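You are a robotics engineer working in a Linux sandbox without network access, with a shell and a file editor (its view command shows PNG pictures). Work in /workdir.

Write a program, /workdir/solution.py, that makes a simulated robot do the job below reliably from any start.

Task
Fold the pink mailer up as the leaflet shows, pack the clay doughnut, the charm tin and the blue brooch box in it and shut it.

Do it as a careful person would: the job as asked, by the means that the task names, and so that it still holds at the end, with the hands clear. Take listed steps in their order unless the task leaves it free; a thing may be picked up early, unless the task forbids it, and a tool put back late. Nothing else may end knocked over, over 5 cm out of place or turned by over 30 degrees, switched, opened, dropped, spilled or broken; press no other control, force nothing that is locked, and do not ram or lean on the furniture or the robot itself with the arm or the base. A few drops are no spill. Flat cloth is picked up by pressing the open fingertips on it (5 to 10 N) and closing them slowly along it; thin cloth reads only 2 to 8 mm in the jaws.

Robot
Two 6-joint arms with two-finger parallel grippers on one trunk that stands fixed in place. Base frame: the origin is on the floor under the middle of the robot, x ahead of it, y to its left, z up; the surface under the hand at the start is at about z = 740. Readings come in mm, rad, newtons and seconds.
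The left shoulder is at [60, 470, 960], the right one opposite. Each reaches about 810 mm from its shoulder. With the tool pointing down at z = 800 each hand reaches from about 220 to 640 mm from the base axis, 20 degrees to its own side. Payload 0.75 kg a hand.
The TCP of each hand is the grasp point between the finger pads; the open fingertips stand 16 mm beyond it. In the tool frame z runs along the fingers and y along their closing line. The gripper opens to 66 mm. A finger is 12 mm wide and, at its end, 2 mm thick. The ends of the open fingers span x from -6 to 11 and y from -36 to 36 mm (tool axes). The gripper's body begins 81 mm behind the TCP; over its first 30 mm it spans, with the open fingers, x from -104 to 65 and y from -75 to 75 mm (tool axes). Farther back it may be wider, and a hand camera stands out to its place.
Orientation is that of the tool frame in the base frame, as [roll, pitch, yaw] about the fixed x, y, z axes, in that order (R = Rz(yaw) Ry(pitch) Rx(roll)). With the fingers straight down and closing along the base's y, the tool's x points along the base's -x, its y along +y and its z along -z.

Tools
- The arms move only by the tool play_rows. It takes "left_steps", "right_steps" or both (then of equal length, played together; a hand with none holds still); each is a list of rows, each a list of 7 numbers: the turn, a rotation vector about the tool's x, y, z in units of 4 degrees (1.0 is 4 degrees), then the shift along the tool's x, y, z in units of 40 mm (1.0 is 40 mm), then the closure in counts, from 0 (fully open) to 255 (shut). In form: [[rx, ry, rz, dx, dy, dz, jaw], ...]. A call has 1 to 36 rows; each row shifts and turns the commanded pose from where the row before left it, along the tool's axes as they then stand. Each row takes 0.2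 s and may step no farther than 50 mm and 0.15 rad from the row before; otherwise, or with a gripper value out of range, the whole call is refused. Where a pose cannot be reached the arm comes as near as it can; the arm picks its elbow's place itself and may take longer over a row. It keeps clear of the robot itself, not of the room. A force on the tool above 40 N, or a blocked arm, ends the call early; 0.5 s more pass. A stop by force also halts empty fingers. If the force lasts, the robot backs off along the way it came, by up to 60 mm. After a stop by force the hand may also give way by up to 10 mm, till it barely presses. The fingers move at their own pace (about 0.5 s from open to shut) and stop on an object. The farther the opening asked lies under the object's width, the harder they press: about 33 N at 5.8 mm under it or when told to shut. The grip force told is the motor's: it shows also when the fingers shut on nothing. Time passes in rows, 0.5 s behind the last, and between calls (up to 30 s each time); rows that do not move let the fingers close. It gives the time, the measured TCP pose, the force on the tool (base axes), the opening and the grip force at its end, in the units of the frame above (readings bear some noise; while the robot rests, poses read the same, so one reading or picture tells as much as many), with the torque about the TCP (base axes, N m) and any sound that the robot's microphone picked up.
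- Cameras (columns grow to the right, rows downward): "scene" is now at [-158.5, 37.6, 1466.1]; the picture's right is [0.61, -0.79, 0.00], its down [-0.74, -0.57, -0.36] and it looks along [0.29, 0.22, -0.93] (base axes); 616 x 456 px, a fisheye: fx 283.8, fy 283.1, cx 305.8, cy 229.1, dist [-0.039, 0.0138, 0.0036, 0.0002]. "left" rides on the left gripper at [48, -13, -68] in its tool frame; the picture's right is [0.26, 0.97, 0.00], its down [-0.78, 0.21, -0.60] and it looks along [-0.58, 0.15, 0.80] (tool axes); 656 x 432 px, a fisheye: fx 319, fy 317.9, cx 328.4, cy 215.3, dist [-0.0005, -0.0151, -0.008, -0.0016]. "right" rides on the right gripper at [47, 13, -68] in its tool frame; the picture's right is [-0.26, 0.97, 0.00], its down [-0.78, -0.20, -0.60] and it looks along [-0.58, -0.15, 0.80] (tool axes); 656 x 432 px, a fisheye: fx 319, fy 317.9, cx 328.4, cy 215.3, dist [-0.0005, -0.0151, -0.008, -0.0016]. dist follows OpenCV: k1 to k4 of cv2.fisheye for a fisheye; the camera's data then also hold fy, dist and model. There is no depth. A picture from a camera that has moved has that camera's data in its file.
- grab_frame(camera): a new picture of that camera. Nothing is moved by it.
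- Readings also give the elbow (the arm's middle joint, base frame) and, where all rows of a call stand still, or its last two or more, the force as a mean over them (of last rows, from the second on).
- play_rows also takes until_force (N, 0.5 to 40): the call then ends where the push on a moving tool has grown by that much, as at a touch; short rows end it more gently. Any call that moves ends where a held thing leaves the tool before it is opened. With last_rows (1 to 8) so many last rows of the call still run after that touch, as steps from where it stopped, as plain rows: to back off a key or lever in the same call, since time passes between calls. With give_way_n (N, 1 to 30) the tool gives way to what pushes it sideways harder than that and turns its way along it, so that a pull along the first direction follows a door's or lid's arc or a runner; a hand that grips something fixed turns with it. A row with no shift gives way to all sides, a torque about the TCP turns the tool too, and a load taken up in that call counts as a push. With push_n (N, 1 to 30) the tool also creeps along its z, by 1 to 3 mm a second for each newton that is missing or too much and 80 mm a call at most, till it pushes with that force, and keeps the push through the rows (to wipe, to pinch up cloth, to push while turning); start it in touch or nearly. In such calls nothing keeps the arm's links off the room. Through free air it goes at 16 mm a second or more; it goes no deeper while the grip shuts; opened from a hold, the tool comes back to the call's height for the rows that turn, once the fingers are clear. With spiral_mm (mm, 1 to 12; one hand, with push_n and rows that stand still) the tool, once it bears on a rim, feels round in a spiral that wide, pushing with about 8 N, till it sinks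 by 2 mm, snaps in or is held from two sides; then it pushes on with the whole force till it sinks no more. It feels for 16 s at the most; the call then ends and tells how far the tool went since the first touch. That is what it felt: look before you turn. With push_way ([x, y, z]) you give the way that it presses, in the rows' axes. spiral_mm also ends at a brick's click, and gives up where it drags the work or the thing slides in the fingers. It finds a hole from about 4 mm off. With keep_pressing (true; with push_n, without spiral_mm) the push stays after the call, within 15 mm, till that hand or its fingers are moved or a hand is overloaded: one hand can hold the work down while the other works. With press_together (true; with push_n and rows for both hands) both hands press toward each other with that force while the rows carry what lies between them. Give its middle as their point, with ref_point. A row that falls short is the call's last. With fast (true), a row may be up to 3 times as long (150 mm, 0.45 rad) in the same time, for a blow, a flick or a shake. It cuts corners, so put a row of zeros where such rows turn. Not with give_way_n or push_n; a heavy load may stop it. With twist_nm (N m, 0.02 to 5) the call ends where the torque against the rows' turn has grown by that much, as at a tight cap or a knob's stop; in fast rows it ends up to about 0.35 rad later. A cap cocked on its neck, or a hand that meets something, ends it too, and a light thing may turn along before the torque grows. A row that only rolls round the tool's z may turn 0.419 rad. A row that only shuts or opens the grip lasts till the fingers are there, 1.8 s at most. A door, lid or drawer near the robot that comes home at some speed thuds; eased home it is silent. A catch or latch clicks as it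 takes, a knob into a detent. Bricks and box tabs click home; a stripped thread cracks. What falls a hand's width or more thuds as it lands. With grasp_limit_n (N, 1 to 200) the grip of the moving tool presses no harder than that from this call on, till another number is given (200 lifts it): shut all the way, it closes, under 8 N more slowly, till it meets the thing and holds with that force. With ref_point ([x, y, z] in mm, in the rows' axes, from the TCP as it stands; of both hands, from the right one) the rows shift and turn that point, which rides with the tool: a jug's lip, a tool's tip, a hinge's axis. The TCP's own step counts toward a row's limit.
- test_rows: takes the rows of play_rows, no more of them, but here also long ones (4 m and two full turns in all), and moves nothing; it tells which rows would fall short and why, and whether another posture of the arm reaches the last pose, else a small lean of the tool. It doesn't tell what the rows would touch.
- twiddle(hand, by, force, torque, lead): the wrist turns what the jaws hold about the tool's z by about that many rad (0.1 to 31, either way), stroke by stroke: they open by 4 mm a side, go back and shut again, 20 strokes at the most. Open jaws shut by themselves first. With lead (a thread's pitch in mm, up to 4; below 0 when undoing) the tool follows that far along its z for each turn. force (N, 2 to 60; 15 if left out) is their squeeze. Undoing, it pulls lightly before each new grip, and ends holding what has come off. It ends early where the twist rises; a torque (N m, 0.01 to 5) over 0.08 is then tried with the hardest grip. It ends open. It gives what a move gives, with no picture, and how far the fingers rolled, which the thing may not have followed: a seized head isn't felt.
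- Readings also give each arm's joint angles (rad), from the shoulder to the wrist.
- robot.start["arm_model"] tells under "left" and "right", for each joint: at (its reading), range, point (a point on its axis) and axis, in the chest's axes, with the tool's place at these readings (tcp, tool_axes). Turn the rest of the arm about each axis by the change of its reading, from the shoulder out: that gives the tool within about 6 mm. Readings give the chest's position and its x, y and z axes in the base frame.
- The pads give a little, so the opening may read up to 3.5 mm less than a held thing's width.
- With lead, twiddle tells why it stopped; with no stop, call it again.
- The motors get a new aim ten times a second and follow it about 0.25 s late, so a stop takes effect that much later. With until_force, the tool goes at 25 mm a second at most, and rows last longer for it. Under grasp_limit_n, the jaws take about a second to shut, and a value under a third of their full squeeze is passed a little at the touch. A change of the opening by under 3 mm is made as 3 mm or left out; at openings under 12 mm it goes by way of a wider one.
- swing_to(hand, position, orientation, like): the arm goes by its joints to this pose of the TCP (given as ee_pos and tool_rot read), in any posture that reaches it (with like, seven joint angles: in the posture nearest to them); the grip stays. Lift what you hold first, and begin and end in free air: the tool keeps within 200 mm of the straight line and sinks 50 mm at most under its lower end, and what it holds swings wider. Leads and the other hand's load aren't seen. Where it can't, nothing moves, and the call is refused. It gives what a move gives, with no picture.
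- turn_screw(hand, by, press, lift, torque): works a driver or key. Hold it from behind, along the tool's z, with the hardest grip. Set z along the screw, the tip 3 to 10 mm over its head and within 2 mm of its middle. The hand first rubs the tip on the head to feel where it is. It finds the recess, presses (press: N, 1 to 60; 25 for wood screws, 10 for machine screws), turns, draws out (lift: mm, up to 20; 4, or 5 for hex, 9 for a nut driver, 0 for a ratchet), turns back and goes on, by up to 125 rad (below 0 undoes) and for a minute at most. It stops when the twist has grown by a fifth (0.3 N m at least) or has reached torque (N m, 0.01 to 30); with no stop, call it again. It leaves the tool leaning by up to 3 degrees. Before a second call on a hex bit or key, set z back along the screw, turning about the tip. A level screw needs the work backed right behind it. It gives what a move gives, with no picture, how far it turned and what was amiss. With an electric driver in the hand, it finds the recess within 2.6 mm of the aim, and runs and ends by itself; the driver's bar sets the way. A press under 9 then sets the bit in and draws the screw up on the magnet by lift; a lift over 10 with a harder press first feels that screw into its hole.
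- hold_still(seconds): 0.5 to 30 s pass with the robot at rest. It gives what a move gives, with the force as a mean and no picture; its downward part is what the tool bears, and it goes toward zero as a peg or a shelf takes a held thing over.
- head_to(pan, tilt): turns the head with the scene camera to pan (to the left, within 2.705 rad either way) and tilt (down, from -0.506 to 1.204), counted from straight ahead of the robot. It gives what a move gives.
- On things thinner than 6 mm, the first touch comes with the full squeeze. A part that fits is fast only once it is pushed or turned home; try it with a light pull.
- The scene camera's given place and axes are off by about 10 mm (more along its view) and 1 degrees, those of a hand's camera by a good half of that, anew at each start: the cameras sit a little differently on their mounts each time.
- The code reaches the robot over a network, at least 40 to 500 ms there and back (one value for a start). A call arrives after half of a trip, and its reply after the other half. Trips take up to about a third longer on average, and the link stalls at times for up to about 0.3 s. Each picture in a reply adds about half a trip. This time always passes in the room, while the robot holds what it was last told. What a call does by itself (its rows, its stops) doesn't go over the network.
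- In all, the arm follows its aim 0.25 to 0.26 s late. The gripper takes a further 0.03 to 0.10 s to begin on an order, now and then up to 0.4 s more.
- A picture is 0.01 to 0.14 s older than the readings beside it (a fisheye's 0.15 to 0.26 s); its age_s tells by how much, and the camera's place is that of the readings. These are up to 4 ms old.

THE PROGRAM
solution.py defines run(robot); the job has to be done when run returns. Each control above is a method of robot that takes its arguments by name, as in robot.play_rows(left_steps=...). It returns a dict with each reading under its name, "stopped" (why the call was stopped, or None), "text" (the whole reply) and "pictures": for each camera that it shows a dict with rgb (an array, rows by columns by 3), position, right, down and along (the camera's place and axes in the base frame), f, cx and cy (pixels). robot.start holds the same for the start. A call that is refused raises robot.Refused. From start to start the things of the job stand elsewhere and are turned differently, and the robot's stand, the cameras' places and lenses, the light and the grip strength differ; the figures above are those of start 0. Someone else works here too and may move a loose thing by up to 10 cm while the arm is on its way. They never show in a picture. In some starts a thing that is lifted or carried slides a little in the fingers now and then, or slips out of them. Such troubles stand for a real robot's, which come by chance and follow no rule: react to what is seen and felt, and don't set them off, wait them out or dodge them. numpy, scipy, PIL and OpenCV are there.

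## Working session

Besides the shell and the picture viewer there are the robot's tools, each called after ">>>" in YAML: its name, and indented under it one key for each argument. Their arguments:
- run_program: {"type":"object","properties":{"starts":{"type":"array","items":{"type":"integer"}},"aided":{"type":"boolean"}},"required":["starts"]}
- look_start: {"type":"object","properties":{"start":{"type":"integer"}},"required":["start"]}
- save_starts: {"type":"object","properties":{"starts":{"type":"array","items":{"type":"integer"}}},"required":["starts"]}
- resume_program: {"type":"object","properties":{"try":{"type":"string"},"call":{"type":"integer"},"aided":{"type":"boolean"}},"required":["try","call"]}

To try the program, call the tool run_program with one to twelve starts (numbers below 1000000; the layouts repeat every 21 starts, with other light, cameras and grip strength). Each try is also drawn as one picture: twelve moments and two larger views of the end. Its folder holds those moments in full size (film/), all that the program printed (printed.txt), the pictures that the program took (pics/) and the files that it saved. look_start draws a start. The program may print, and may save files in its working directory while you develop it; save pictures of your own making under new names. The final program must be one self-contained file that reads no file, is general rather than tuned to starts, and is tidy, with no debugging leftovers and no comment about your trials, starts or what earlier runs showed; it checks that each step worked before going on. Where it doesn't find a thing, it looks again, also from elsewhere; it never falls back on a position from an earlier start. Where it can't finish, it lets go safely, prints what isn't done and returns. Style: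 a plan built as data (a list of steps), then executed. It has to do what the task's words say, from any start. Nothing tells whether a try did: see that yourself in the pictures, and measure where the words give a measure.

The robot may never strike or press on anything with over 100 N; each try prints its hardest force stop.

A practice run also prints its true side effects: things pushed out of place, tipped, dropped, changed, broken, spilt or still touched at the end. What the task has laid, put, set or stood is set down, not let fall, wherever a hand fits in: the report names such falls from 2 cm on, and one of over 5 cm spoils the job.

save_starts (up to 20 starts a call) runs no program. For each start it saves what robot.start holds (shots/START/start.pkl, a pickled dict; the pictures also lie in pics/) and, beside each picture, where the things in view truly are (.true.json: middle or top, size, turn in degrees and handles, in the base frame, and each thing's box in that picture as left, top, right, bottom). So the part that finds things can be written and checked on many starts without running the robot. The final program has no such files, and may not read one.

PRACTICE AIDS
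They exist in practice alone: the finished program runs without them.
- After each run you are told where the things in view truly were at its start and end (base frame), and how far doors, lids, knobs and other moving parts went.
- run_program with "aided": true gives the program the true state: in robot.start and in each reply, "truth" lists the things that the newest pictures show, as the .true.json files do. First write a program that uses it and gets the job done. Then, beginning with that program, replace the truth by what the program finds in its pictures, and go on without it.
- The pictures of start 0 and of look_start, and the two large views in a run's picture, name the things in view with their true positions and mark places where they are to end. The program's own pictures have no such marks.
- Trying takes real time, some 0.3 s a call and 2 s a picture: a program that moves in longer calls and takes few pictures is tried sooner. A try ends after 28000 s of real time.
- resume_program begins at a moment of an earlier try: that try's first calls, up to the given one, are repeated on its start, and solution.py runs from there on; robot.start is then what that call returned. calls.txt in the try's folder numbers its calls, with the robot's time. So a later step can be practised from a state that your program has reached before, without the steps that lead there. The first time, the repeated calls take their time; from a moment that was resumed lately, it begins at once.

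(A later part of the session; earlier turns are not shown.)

```bash
cd /workdir && wc src/*.py && cat r.sh l.sh
```

```text
  152   690  4921 src/a_geom.py
   86   554  4182 src/b_model.py
  114   652  5307 src/c_vision.py
  138   992  8295 src/c_watch.py
  118   760  5864 src/c_xsearch.py
  285  1568 14073 src/d_rig.py
  201   954  8753 src/e_job.py
  299  1667 13431 src/f_prepare.py
  514  2952 23262 src/g_fold.py
   57   312  2494 src/h_plan.py
 1964 11101 90582 total
#!/bin/bash
# r.sh [n]: troubles and ends of the latest run(s)
n=${1:-$(ls /workdir/runs | tail -1 | cut -c1-3)}
for d in /workdir/runs/${n}*; do echo "# $(basename $d)"; awk '/^== /{s=$2} /^(TROUBLE|STOP|ERROR|END|[A-Za-z]*Error)/{print "s" s, $0}' $d/log.txt | sed -E 's/ +/ /g; s/\[ /[/g; s/, /,/g; s/TROUBLE //; s/ [LR](fe|be|o)=(89|90)//g; s/ [LR]t=8[0-4] [LR]i=9[5-9]//g' | cut -c1-${W:-210}; done
#!/bin/bash
# l.sh rundir from to [folds regex]: log lines of those calls
python3 - "$@" <<'P'
import sys,re
n=0; keep=sys.argv[4] if len(sys.argv)>4 else '.*'
for l in open(f'/workdir/runs/{sys.argv[1]}/log.txt'):
    m=re.match(r'(?:[A-Z]+ )?(\d+) ',l)
    if m: n=int(m[1])
    if int(sys.argv[2])<=n<=int(sys.argv[3]):
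        l=re.sub(r' (\w+)=-?\d+',lambda m:m[0] if re.fullmatch(keep,m[1]) else '',l); l=re.sub(r'([LR])\[([^]]*)\]',lambda m:m[1]+','.join(f'{float(x):.0f}' for x in m[2].split()),l)
        l=re.sub(r' m\[([^]]*)\]',lambda m:' m'+','.join(f'{round(float(x))}' for x in m[1].split()),l); l=re.sub(r' t\d+ ',' ',l,count=1)
        print(re.sub(r'\s+',' ',l).replace('[ ','[').replace(', ',',')[:200])
P
```

```bash
cd /workdir && cat src/g_fold.py
```

```text
# ---------------------------------------------------------------- steps: holding the mailer still

INSIDE = 20, -65, 90        # the attitude of a hand that presses on the floor between the raised walls
UPRIGHT = 0, -90, 0, -20    # that of a hand on a side wall, pitched away from the lid


def press_floor(hand, spot, axes, force, rise=30):
    """Pin the mailer to the table with the shut fingertips."""
    if hand.holding == "floor":
        hand.go(hand.here(), hand.here(up=rise), hand.at((*spot, rise + 2), axes), speed=120)
    else:
        let_go(hand)
        hand.fly(hand.at((-30, 150, 110), axes, 0))
        hand.look()
        hand.go(hand.at((spot[0] - 8, spot[1] + 25, 85), axes), hand.at((*spot, 22), axes))
    hand.holding = "floor"
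    hand.work(hand.at((*spot, 6.5), axes), hand.at((*spot, 6.5), axes, force=-force * Z))


def pinch_wall(hand):
    """Hold the mailer by the finished side wall."""
    def astride(height, opening, force=0):
        return hand.at((-25, 85, height), UPRIGHT, opening, -force * Z)

    if hand.holding != "wall":
        let_go(hand)
        hand.fly(hand.at((-30, 170, 130), (10, -90, 0, -20), 34))
        hand.go(astride(90, 34))
        hand.look()
        hand.go(astride(70, 34), astride(25, 34), speed=100)
        hand.settle(1.2)
        hand.holding = "wall"
        hand.work(*[astride(25, 0)] * 4, astride(25, 0, 14))
        require(4 < hand.arm.opening < 13, "the side wall is not between the fingers")


def shift(hand, goal):
    """Slide the mailer by its side wall."""
    pinch_wall(hand)
    if np.linalg.norm(nudge_of(inverse(goal) @ hand.job.place) * np.repeat([1, 0.15], 3)) > 10:
        tip = goal @ inverse(hand.job.place) @ hand.arm.aim.tip
        hand.work(hand.here(force=-2 * Z), Aim(tip, force=-2 * Z), Aim(tip, force=-14 * Z), speed=60)
        hand.job.place = pose(hand.arm.miss * (1, 1, 0)) @ goal


def hold_still(hand, spot):
    if hand.job.spreads[hand.crease("inner")] == LOCKED:
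        pinch_wall(hand)
    elif hand.holding != "floor" or np.linalg.norm(hand.outer_finger()[:2] - spot) > 12:
        press_floor(hand, spot, INSIDE, 18)


def span_ears(hand):
    """Hold the front and the back wall upright by drawing their folded ears together."""
    def across(height, opening, force=0, y=71):
        return hand.at((0, y, height), (55, -90, -90), opening, -force * Z)

    let_go(hand)
    hand.fly(across(110, 44, y=130))
    hand.look()
    hand.go(across(68, 44))
    hand.settle()
    hand.holding = "ears"
    for stage in ((52, 44, 5), (48, 34, 9), (44, 24, 12), (40, 13, 14)):
        hand.work(across(*stage), across(*stage), speed=30)
    hand.expect(["front", "back"], (85, 85))


def let_go(hand):
    if hand.holding == "floor":
        hand.go(hand.here(), hand.here(up=50, back=35))
    elif hand.holding == "wall":
        hand.go(hand.here(0), hand.here(30), hand.here(30), hand.here(30, up=65), speed=100)
    elif hand.holding == "ears":
        hand.go(hand.here(), hand.here(up=45), speed=50)
    elif hand.holding == "back":
        hand.go(hand.here(back=130))
    if hand.holding:
        hand.holding = None
        hand.go(Aim(pose(hand.job.place[:3, :3] @ (hand.flip * (-15, 100, 30))) @ hand.arm.aim.tip))
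        hand.stand_by()


# ---------------------------------------------------------------- steps: front and back wall

END = {"front": -1, "back": 1}
ON_FLAT = {"front": (WORKPLACE, (4, -25), (30, -95, -70)), "back": (NEAR_LEFT, (-5, -30), (40, -35, -90))}


def skim(hand, x, y, z, force=(0, 0, 0), lean=14):
    """An aim for the outer finger of the open hand, which points inward."""
    return hand.at((x, y, z), (lean, -90, 0), OPEN, force, 1)


def edge_height(hand, flap, x, y):
    return carry(panel_frames(hand.job.folds)[hand.crease(flap)], hand.flip * (x, y, 0))[2]


def get_under(hand, flaps, x, edge, length, lift, raised):
    """Lift a flat flap by friction on its cut edge, which leaves it a little bent, then slip a finger under it."""
    def feel(y, lean):
        return [skim(hand, x, y + 5, 0, lean=lean), skim(hand, x, y + 5, 0, -Z, lean)] + [
            skim(hand, x, y, z, -3.5 * Y, lean) for z in np.linspace(0, 2.4, 7)]

    def arc(z, push=3.5, lean=14, inset=0):
        a = np.degrees(np.arcsin(z / (length - inset)))
        return skim(hand, x, felt - length + (length - inset) * cos(a), 1.3 + z,
                    (0, -push * cos(a), min(z / 20, 1) - push * sin(a)), lean)

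    hand.fly(skim(hand, x, edge + 12, 60))
    hand.look()
    for _ in range(3):
        hand.go(skim(hand, x, edge + 8, 12))
        hand.look()
        hand.go(skim(hand, x, edge + 6, 9))
        hand.settle(2.5)
        felt = edge
        if edge_height(hand, flaps[-1], x, edge) < 3.5:
            hand.work(*feel(edge, 14), speed=20)
            felt = np.clip(hand.outer_finger()[1], edge - 3, edge + 3)
            steps = np.linspace(0, lift, 2 + lift // 5)[1:]
            hand.work(arc(1.6), arc(2.2), *map(arc, steps), speed=30)
            hand.rig.rest(1)
            hand.work(*[arc(z) for z in steps[-2::-1] if z > 7], arc(6), arc(6, 1.5), arc(6, 0),
                      skim(hand, x, felt + 9, 7), speed=30)
        hand.work(*feel(felt - 0.5, 18), speed=20)
        hand.work(arc(4, 3, 25, 2), arc(8, 3, 35, 4), arc(10, 2, 48, 7), arc(10, 1, 58, 10))
        hand.expect(flaps, raised, np.zeros(len(flaps)))
        hand.look()
        if edge_height(hand, flaps[-1], x, edge) > 8:
            return
        hand.go(skim(hand, x, edge + 12, 14, lean=40), skim(hand, x, edge + 12, 40))
    raise Trouble(f"the finger does not get under the {hand.crease(flaps[-1])}")


def raise_wall(job, wall, most):
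    """Push the front or the back wall up from below; it springs about half way back."""
    hand, holder, s, ear = job.hands["left"], job.hands["right"], END[wall], wall + " ear"
    if job.fold(wall) > 42:
        return
    place, spot, axes = ON_FLAT[wall]

    def pushing(angle, share=1.0):
        force = share * np.interp(angle, (0, 12, 30, 55, 80, 105), (0, 6, 6, 4, 4, 7))
        pitch = min(1.2 * angle, 30) if wall == "back" else min(angle, 20)
        off = 1.5 + np.interp(angle - pitch, (0, 30, 70), (0, 4.5, 8))
        point = s * (FRONT + 48 * cos(angle) + off * sin(angle)), 70, 1.5 + 48 * sin(angle) - 1.5 * cos(angle)
        return hand.at(point, (58, -90, 0, -s * pitch), OPEN, force * np.array([-s * sin(angle), 0, cos(angle)]), 1)

    def together(aims, speed):
        against = [holder.here(force=(-0.5 * aim.force[0], 0, -23)) for aim in aims]
        job.rig.move({hand.name: aims, holder.name: against}, speed, False)

    slide(job, place, 16 if wall == "back" else 8)
    press_floor(holder, (spot[0], spot[1] + 12), axes, 16, 40)
    way_in = [skim(hand, s * x, y, 7, -2 * Y, 58) for x, y in ((85, 122), (96, 104), (103, 90), (104, 70))]
    way_in.append(skim(hand, s * 104, 70, 7, -0.5 * Y, 58))
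    if job.folds[wall] < 14:
        get_under(hand, [ear], s * 80, 137.7, 52.7, 28, 19)
        press_floor(holder, (s * 40, 120), axes, 12)
        hand.look()
    else:
        hand.fly(skim(hand, s * 85, 160, 60, lean=58))
        hand.go(skim(hand, s * 85, 150, 7, lean=58))
    hand.work(*way_in)
    press_floor(holder, spot, axes, 23, 40)
    hand.expect([wall, ear], (max(job.folds[wall], 14), 30))
    job.look("left", "right")
    hand.expect([wall, ear], (52, 12), (25, 12), (3, 12), (3, 45))
    for angle in np.linspace(20, most, 3):
        together([pushing(angle - 8), pushing(angle)], 40)
    job.rig.rest(4)
    together([pushing(0.75 * most, 0.5), pushing(0.25 * most, 0)], 60)
    hand.go(skim(hand, s * 100, 170, most / 5 + 3, lean=58), skim(hand, s * 60, 180, 85, lean=30))
    hand.look()
    require(job.fold(wall) > 42, f"the {wall} wall has not come up")


def set_wall(job, wall):
    """Grip the wall's end and bend it well past upright, so that it stays nearly upright."""
    hand, s = job.hands["left"], END[wall]
    if job.fold(wall) > 68:
        return
    steepest = 72 if wall == "front" else 50

    def grip(angle, opening=0, force=0, radius=46, y=73):
        point = s * (FRONT + radius * cos(angle)), y, 1.5 + radius * sin(angle)
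        return hand.at(point, (52, -90, -90, s * (90 - np.clip(angle, steepest, 133))), opening, -force * Z)

    let_go(hand.other)
    hand.bend_wrist(-1)
    hand.fly(grip(max(job.folds[wall], steepest) + 6, 36, 0, 105, 150))
    hand.look()
    angle = job.folds[wall] + 6
    hand.go(grip(max(angle, steepest + 6), 36, 0, 105, 150), grip(angle + 2, 36, 0, 62, 99), grip(angle, 36), speed=80)
    hand.settle()
    start = max(job.folds[wall], steepest - 4)
    hand.work(grip(start, 20), *[grip(start)] * 3)
    hand.expect([wall, wall + " ear"], (78, 0), (55, 10))
    for angle in np.linspace(start, 135, 4)[1:]:
        hand.work(*[grip(a, 0, np.interp(a, (start, 90, 135), (3, 7, 11))) for a in (angle - 16, angle - 8, angle)])
    job.rig.rest(10)
    hand.work(*[grip(angle, 0, force) for angle, force in ((120, 6), (105, 3), (90, 1), (79, 0))])
    hand.work(grip(79, 36), grip(79, 36), grip(79, 36, 0, 105, 150), speed=100)
    hand.go(hand.at((0, 200, 120), (52, -90, -90)))
    hand.look()
    require(job.fold(wall) > 68, f"the {wall} wall does not stay up")


# ---------------------------------------------------------------- steps: ears and side walls

SIDE_FLAPS = ["outer", "top", "inner"]


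def fold_ear(job, side, wall, least):
    """Sweep an ear in with the shut fingers, well past square, unless it stands at that angle already."""
    hand, s, ear = job.hands[side], END[wall], wall + " ear"
    if hand.fold(ear) > least:
        return

    def behind(angle, height, share=1.0, gap=5, radius=38):
        frame = panel_frames({wall: upright, "left " + ear: angle})["left " + ear]
        point = carry(frame, (s * (FRONT + height - 5), EAR_CREASE + radius, -gap))
        return hand.at((*point[:2], height), (52, -80, 0), 0, 2 * share * (frame[:3, 2] - Z * (not stiff)))

    hand.bend_wrist(1)
    let_go(hand)
    hand.other.bend_wrist(1)
    hold_still(hand.other, (-10, 12))
    stiff = hand.other.holding == "wall"
    upright, most = (88, 156 + 4 * s) if stiff else (80, 142)
    start = np.clip(job.folds[hand.crease(ear)] - 22, 0, 45)
    hand.fly(hand.at((s * (70 - start), 175, 80), (52, -80, 0), 0))
    hand.look()
    hand.go(behind(start, 40, 0, 24 - start / 4, 80), behind(start, 36, 0, 22 - start / 4), speed=100)
    hand.expect([ear], 90, 60, 30, 0)
    sweep = np.linspace(start, most, int((most - start) / 11))[1:]
    hand.work(*[behind(angle, np.interp(angle, (60, most), (36, 24))) for angle in sweep], speed=50)
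    job.rig.rest(6)
    rest = 0.4 * most + 35
    hand.work(behind(rest + 36, 21, 0.7), behind(rest + 18, 17, 0.4), behind(rest, 14, 0), speed=50)
    hand.work(behind(rest - 12, 14, 0), behind(rest - 28, 14, 0, 8), hand.at((s * 16, 150, 68), (52, -80, 0)), speed=80)
    hand.go(hand.at((0, 180, 95), (45, -80, 0)))
    hand.look()
    require(hand.fold(ear) > least, f"the {hand.crease(ear)} does not stay in")


def raise_side(job, side):
    hand = job.hands[side]
    if hand.fold("outer") > 30:
        return

    def pushing(angle, share=1.0, radius=100):
        return skim(hand, -8, SIDEWALL + radius * cos(angle) + 2 * sin(angle), 1.5 + radius * sin(angle),
                    2.6 * share * np.array([0, -sin(angle), cos(angle)]), 58)

    hold_still(hand.other, (-4, 38))
    get_under(hand, SIDE_FLAPS, -8, 200, 55, 16, (6, 3.5, 3))
    hand.expect(SIDE_FLAPS, (46, 1, 1), (84, 1, 1), (20, 1, 1), (5, 20, 20), (2, 1, 1))
    for angle in (30, 60, 88):
        hand.work(pushing(angle - 20), pushing(angle - 10), pushing(angle), speed=50)
    job.rig.rest(4)
    hand.work(pushing(75, 0.6), pushing(60, 0.2), pushing(45, 0), pushing(35, 0), pushing(35, 0, 135), speed=80)
    hand.look()
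    require(hand.fold("outer") > 30, f"the {side} side wall has not come up")


def roll_over(hand):
    """Roll the inner wall over the ears, pinch it against the outer one and draw its tabs down into their slots."""
    def rolling(outer, bend, radius, lean, opening, push=0, down=0):
        top = min(0.8 * bend, 95)
        frame = panel_frames({"left outer": outer, "left top": top, "left inner": bend - top})["left inner"]
        axes = lean, -90, 0, -20 * np.clip((56 - lean) / 40, 0, 1)
        return hand.at(carry(frame, (-4, 148.2 + radius, -1)), axes, opening, push * frame[:3, 2] - down * Z, -1)

    def astride(height, width=10, opening=0, down=0):
        return hand.at((0, SIDEWALL + 1 - width / 2, height), UPRIGHT, opening, -down * Z)

    hand.fly(hand.at((-6, 200, 85), (50, -90, 0), OPEN, finger=-1))
    hand.look()
    outer, bent = min(hand.fold("outer") - 6, 65), max(hand.fold("top") + hand.fold("inner") - 12, 0)
    hand.rig.heard = ""
    hand.expect(SIDE_FLAPS, (90, 76, 103), (54, 40, 66), (85, 60, 60), (50, 10, 70), (46, 20, 20))
    hand.work(rolling(outer, bent, 44, 50, OPEN), rolling(65, bent, 42, 52, OPEN, 1),
              rolling(90, bent, 40, np.interp(bent, (45, 135), (54, 4)), np.interp(bent, (60, 135), (OPEN, 44)), 2, 1))
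    hand.work(*[rolling(outer, bend, 38, *rest) for outer, bend, *rest in (
        (92, 22, 54, OPEN, 4, 2), (92, 45, 52, OPEN, 4, 1), (92, 68, 42, 64, 5, 0),
        (90, 90, 28, 58, 0, 5), (90, 112, 14, 52, 0, 5), (90, 135, 4, 44, 0, 5)) if bend > min(bent, 130)])
    hand.work(astride(15, 30, 36, 2))
    hand.work(astride(15, 22), astride(15, 14), *[astride(15)] * 3)
    require(hand.arm.opening < 13, f"the {hand.name} inner wall does not go down behind the ears")
    hand.work(*[astride(15)] * 4, grasp_limit_n=7)
    for height, down in ((13, 10), (11, 16), (9, 20)):
        hand.work(*[astride(height, down=down)] * 3)
    hand.work(*[astride(12, opening=opening) for opening in (0, 14, 14, 24, 24)], astride(75, opening=24),
              speed=80, grasp_limit_n=200)
    hand.go(hand.at((-25, 140, 115), UPRIGHT))


def lock_side(job, side):
    """Close a side wall, and press on its top with the sides of both fingers until the tabs click."""
    hand = job.hands[side]

    def on_top(height, down=0, y=71):
        return hand.at((0, y, height), (55, -90, -90), 40, -down * Z)

    def rolled():
        return sum(map(hand.fold, SIDE_FLAPS)) > 240

    if job.spreads[hand.crease("inner")] == LOCKED:
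        return
    if job.spreads[hand.other.crease("inner")] == LOCKED:
        pinch_wall(hand.other)
    else:
        span_ears(hand.other)
    if not rolled():
        roll_over(hand)
    hand.fly(on_top(110, y=135))
    hand.look()
    require(rolled(), f"the {side} side wall has sprung open")
    hand.go(on_top(62))
    for down in (6, 12, 18, 24, 28):
        hand.work(on_top(52, down), on_top(52, down))
        if job.rig.heard.count("click") > 1:
            break
    hand.work(on_top(52), on_top(75), speed=60)
    require("click" in job.rig.heard, f"the tabs of the {side} wall have not clicked home")
    job.lock({hand.crease(name): angle for name, angle in zip(
        SIDE_FLAPS + ["front ear", "back ear", "front", "back"], (89.5, 90, 90, 89.5, 89.5, 89, 89))})
    hand.go(on_top(110, y=160))
    if hand.other.holding == "ears":
        for ear in ("front ear", "back ear"):
            hand.other.expect([ear], 72, 95, 45)
        let_go(hand.other)


# ---------------------------------------------------------------- steps: the lid

LID_HINGE = np.array([FRONT, 0, 54.7])
LID_LENGTH = TUCK - LID
WING_PLACES = {"left": on_table(365, 50, 0), "right": on_table(345, -20, 0)}


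def turn_wing(job, side):
    """Grip a wing of the upright lid from above and turn it forward."""
    hand = job.hands[side]
    if hand.fold("wing") > 50:
        return

    def grip(angle, opening=0, back=0):
        radius = 24 + back * sin(28)
        point = FRONT - radius * sin(angle), WING_CREASE + radius * cos(angle), 126 + back * cos(28)
        return hand.at(point, (28, angle - 90, angle - 90), opening)

    let_go(hand)
    shift(hand.other, WING_PLACES[side])
    start = max(job.folds[hand.crease("wing")], 0)
    hand.fly(grip(start, 36, 70))
    hand.look()
    hand.go(grip(start, 36, 50), grip(start, 36), speed=80)
    hand.settle()
    hand.work(*[grip(start)] * 4)
    hand.expect(["wing"], 65, 35, 0)
    hand.work(*map(grip, np.linspace(start, 115, 13)[1:]))
    job.rig.rest(3)
    hand.work(*map(grip, (100, 85, 66)))
    hand.work(grip(66, 30), grip(66, 30), grip(66, 30, 70), speed=80)
    hand.go(astride_wing(hand, 62, 30, 10, up=40))
    hand.look()
    require(hand.fold("wing") > 50, f"the {side} wing has not turned")


def astride_wing(hand, angle, back=0, spare=0, push=0, up=0):
    """The jaws round the outside of the corner between the lid and a wing that stands at that angle."""
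    half = angle / 2
    inward = -np.array([cos(half), sin(half), 0])
    point = (FRONT, WING_CREASE, 120 + up) + (31 * sin(half) - 1.5 * cos(half) - 4.5 - back) * inward
    return hand.at(point, (27, half - 180, half - 180), min(OPEN, 62 * cos(half) + 3 * sin(half) + spare), push * inward)


def set_wing(job, side):
    """Pinch the wing nearly flat against the lid, so that it springs back to square."""
    hand = job.hands[side]
    if hand.fold("wing") > 88:
        return
    shift(hand.other, WING_PLACES[side])
    if hand.outer_finger()[1] > 160:
        hand.fly(hand.at((60, 170, 180), (20, -100, -90), OPEN))
    hand.go(astride_wing(hand, 62, 30, 10, up=40))
    hand.look()
    start = job.folds[hand.crease("wing")]
    hand.go(astride_wing(hand, start, 12, 10), speed=80)
    hand.settle()
    hand.work(astride_wing(hand, start, 0, 10), astride_wing(hand, start, 0, 3), astride_wing(hand, start, push=1), speed=30)
    hand.expect(["wing"], 94, 65)
    hand.work(*[astride_wing(hand, angle, push=1) for angle in np.linspace(start, 158, 15)[1:]])
    job.rig.rest(6)
    hand.work(*[astride_wing(hand, angle) for angle in (140, 120, 100, 88)], astride_wing(hand, 88, 4, 16),
              astride_wing(hand, 88, 14, 16), astride_wing(hand, 88, 34, 16, up=40), speed=60)
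    hand.go(hand.at((50, 150, 190), (15, -100, -90), OPEN))
    hand.look()
    require(hand.fold("wing") > 88, f"the {side} wing does not stay square")


def turn_tuck(job):
    hand = job.hands["left"]
    if job.fold("tuck") > 50:
        return

    def grip(angle, opening=0, radius=22, down=0):
        point = LID_HINGE + (-radius * sin(angle), 0.47 * (radius - 22), LID_LENGTH + radius * cos(angle))
        return hand.at(point, (25, -90, -90, -angle), opening, -down * Z)

    shift(hand.other, WING_PLACES["left"])
    let_go(hand.other)
    start = max(job.folds["tuck"], 0)
    hand.fly(hand.at((60, 120, 240), (20, -100, -100), 40), grip(start, 40, 62))
    job.look("left", "right")
    hand.go(grip(start, 40, 60), grip(start, 40), speed=80)
    hand.settle()
    hand.work(*[grip(start)] * 4, grip(start, down=8))
    hand.expect(["tuck"], 58, 30, 0)
    hand.work(*[grip(angle, down=8) for angle in np.linspace(start, 100, 15)[1:]])
    job.rig.rest(10)
    hand.work(grip(88, down=5), grip(75, down=3), grip(61))
    hand.work(grip(61, 30), grip(61, 30), grip(61, 30, 75), speed=80)
    hand.go(hand.at((-20, 170, 210), (25, -90, -90, -30)))
    hand.stand_by()
    job.look("left", "right")
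    require(job.fold("tuck") > 50, "the tuck flap has not turned")


def on_tuck(hand, lid, tuck, pitch, opening, push=0, up=0):
    """The front finger on the tuck flap, pushing along the lid so that the flap bends and the lid does not."""
    point = carry(panel_frames({"back": 90, "lid": lid, "tuck": tuck})["tuck"], (TUCK + 31 - tuck / 25, 0, 0))
    along = np.array([-sin(lid), 0, cos(lid)])
    axes = np.interp(lid, (10, 50), (32, 20)), -90, -90, pitch - lid
    return hand.at(point + (2.5 + up) * along, axes, opening, -push * (along + X / 7), -1)


def astride_tuck(hand, lid, tuck, down):
    """The jaws round the outside of the corner between the lid and the tuck flap."""
    half, slope = tuck / 2, lid + tuck / 2
    corner = LID_HINGE + LID_LENGTH * np.array([-sin(lid), 0, cos(lid)])
    point = corner - (26 * sin(half) - 1.5 * cos(half) - 1) * np.array([cos(slope), 0, sin(slope)])
    axes = np.interp(lid, (10, 50), (32, 20)), -90, -90, 90 - slope
    return hand.at(point, axes, 52 * cos(half) + 3 * sin(half), -down * Z)


def back_up(hand):
    """Stand the shut fingers behind the back wall, so that a push from the front does not shift the mailer."""
    def behind(gap, y, height):
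        return hand.at((FRONT + gap, y, height), (55, -123, -90), 0)

    hand.fly(behind(30, 170, 90))
    hand.go(behind(16, 90, 40), behind(12, 30, 25), behind(5, 22, 25), speed=80)
    hand.holding = "back"


def tuck_in(job):
    """Pinch the tuck flap past square and carry it down behind the front wall."""
    hand = job.hands["left"]
    hand.go(on_tuck(hand, job.folds["lid"], job.folds["tuck"], job.folds["lid"] / 2 - 15, 56, up=40))
    job.look("left", "right")
    lid, tuck = job.folds["lid"] + job.folds["back"] - 90, job.folds["tuck"]
    require(tuck > 35, "the tuck flap has been bent open")
    if lid > 18:
        back_up(hand.other)
    hand.go(on_tuck(hand, lid, tuck, 22, 56, up=12))
    hand.settle(1.2)
    hand.work(on_tuck(hand, lid, tuck, 24, 56, 1), on_tuck(hand, lid + 4, tuck + 8, 28, 56, 3),
              on_tuck(hand, lid + 6, 80, 34, 56, 6), on_tuck(hand, lid + 6, 95, 39, 54, 8), speed=30)
    hand.work(on_tuck(hand, lid + 6, 95, 40, 44, 8), *[astride_tuck(hand, lid + 7, 98, 8 * cos(lid))] * 2,
              *[astride_tuck(hand, lid + 8, 110, 6 * cos(lid))] * 2, speed=30)
    hand.expect(["lid", "tuck"], (lid + 10, 114), (lid, tuck))
    job.look("left", "scene")
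    require(job.fold("tuck") > 90, "the fingers have slipped off the tuck flap")
    let_go(hand.other)
    hand.work(*[astride_tuck(hand, angle, 110 if angle < 50 else 119, np.interp(angle, (10, 55), (6, 3)))
                for angle in np.arange(79, lid + 10, -6)[::-1]])


def shut_lid(job):
    hand = job.hands["left"]

    def on_lid(lid, opening, pitch, down=0, up=2):
        point = LID_HINGE + 83 * np.array([-sin(lid), 0, cos(lid)]) + up * np.array([cos(lid), 0, sin(lid)])
        return hand.at(point, (20, -90, -90, pitch), opening, -down * Z, 1)

    def tucked():
        return job.fold("lid") > 66 and job.fold("lid") + job.fold("tuck") > 160

    hand.other.stand_by()
    hand.fly(hand.at((0, 150, 240), (25, -90, -90, -15), 56))
    if tucked():
        hand.go(on_lid(job.folds["lid"], OPEN, 10, up=20))
    else:
        tuck_in(job)
        hand.expect(["lid", "tuck"], (80, 97), (78, 65), (55, 60))
        hand.work(*[on_lid(78, opening, pitch, 3) for opening, pitch in ((42, -44), (56, -38), (OPEN, -10), (OPEN, 10))],
                  speed=30)
        job.look(*CAMERAS)
        require(tucked(), "the tuck flap has not gone in behind the front wall")
    hand.expect(["lid", "tuck"], (91, 89), (75, 100), (55, 60))
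    for lid, down in ((82, 6), (87, 8), (90, 8), (91, 12)):
        hand.work(on_lid(lid, OPEN, 10, down), speed=30)
    job.rig.rest(8)
    hand.work(on_lid(90, OPEN, 10, up=80), speed=60)
    hand.stand_by()
    job.rig.rest(3)
    job.look(*CAMERAS)
    require(job.fold("lid") > 86, "the lid does not stay shut")
```

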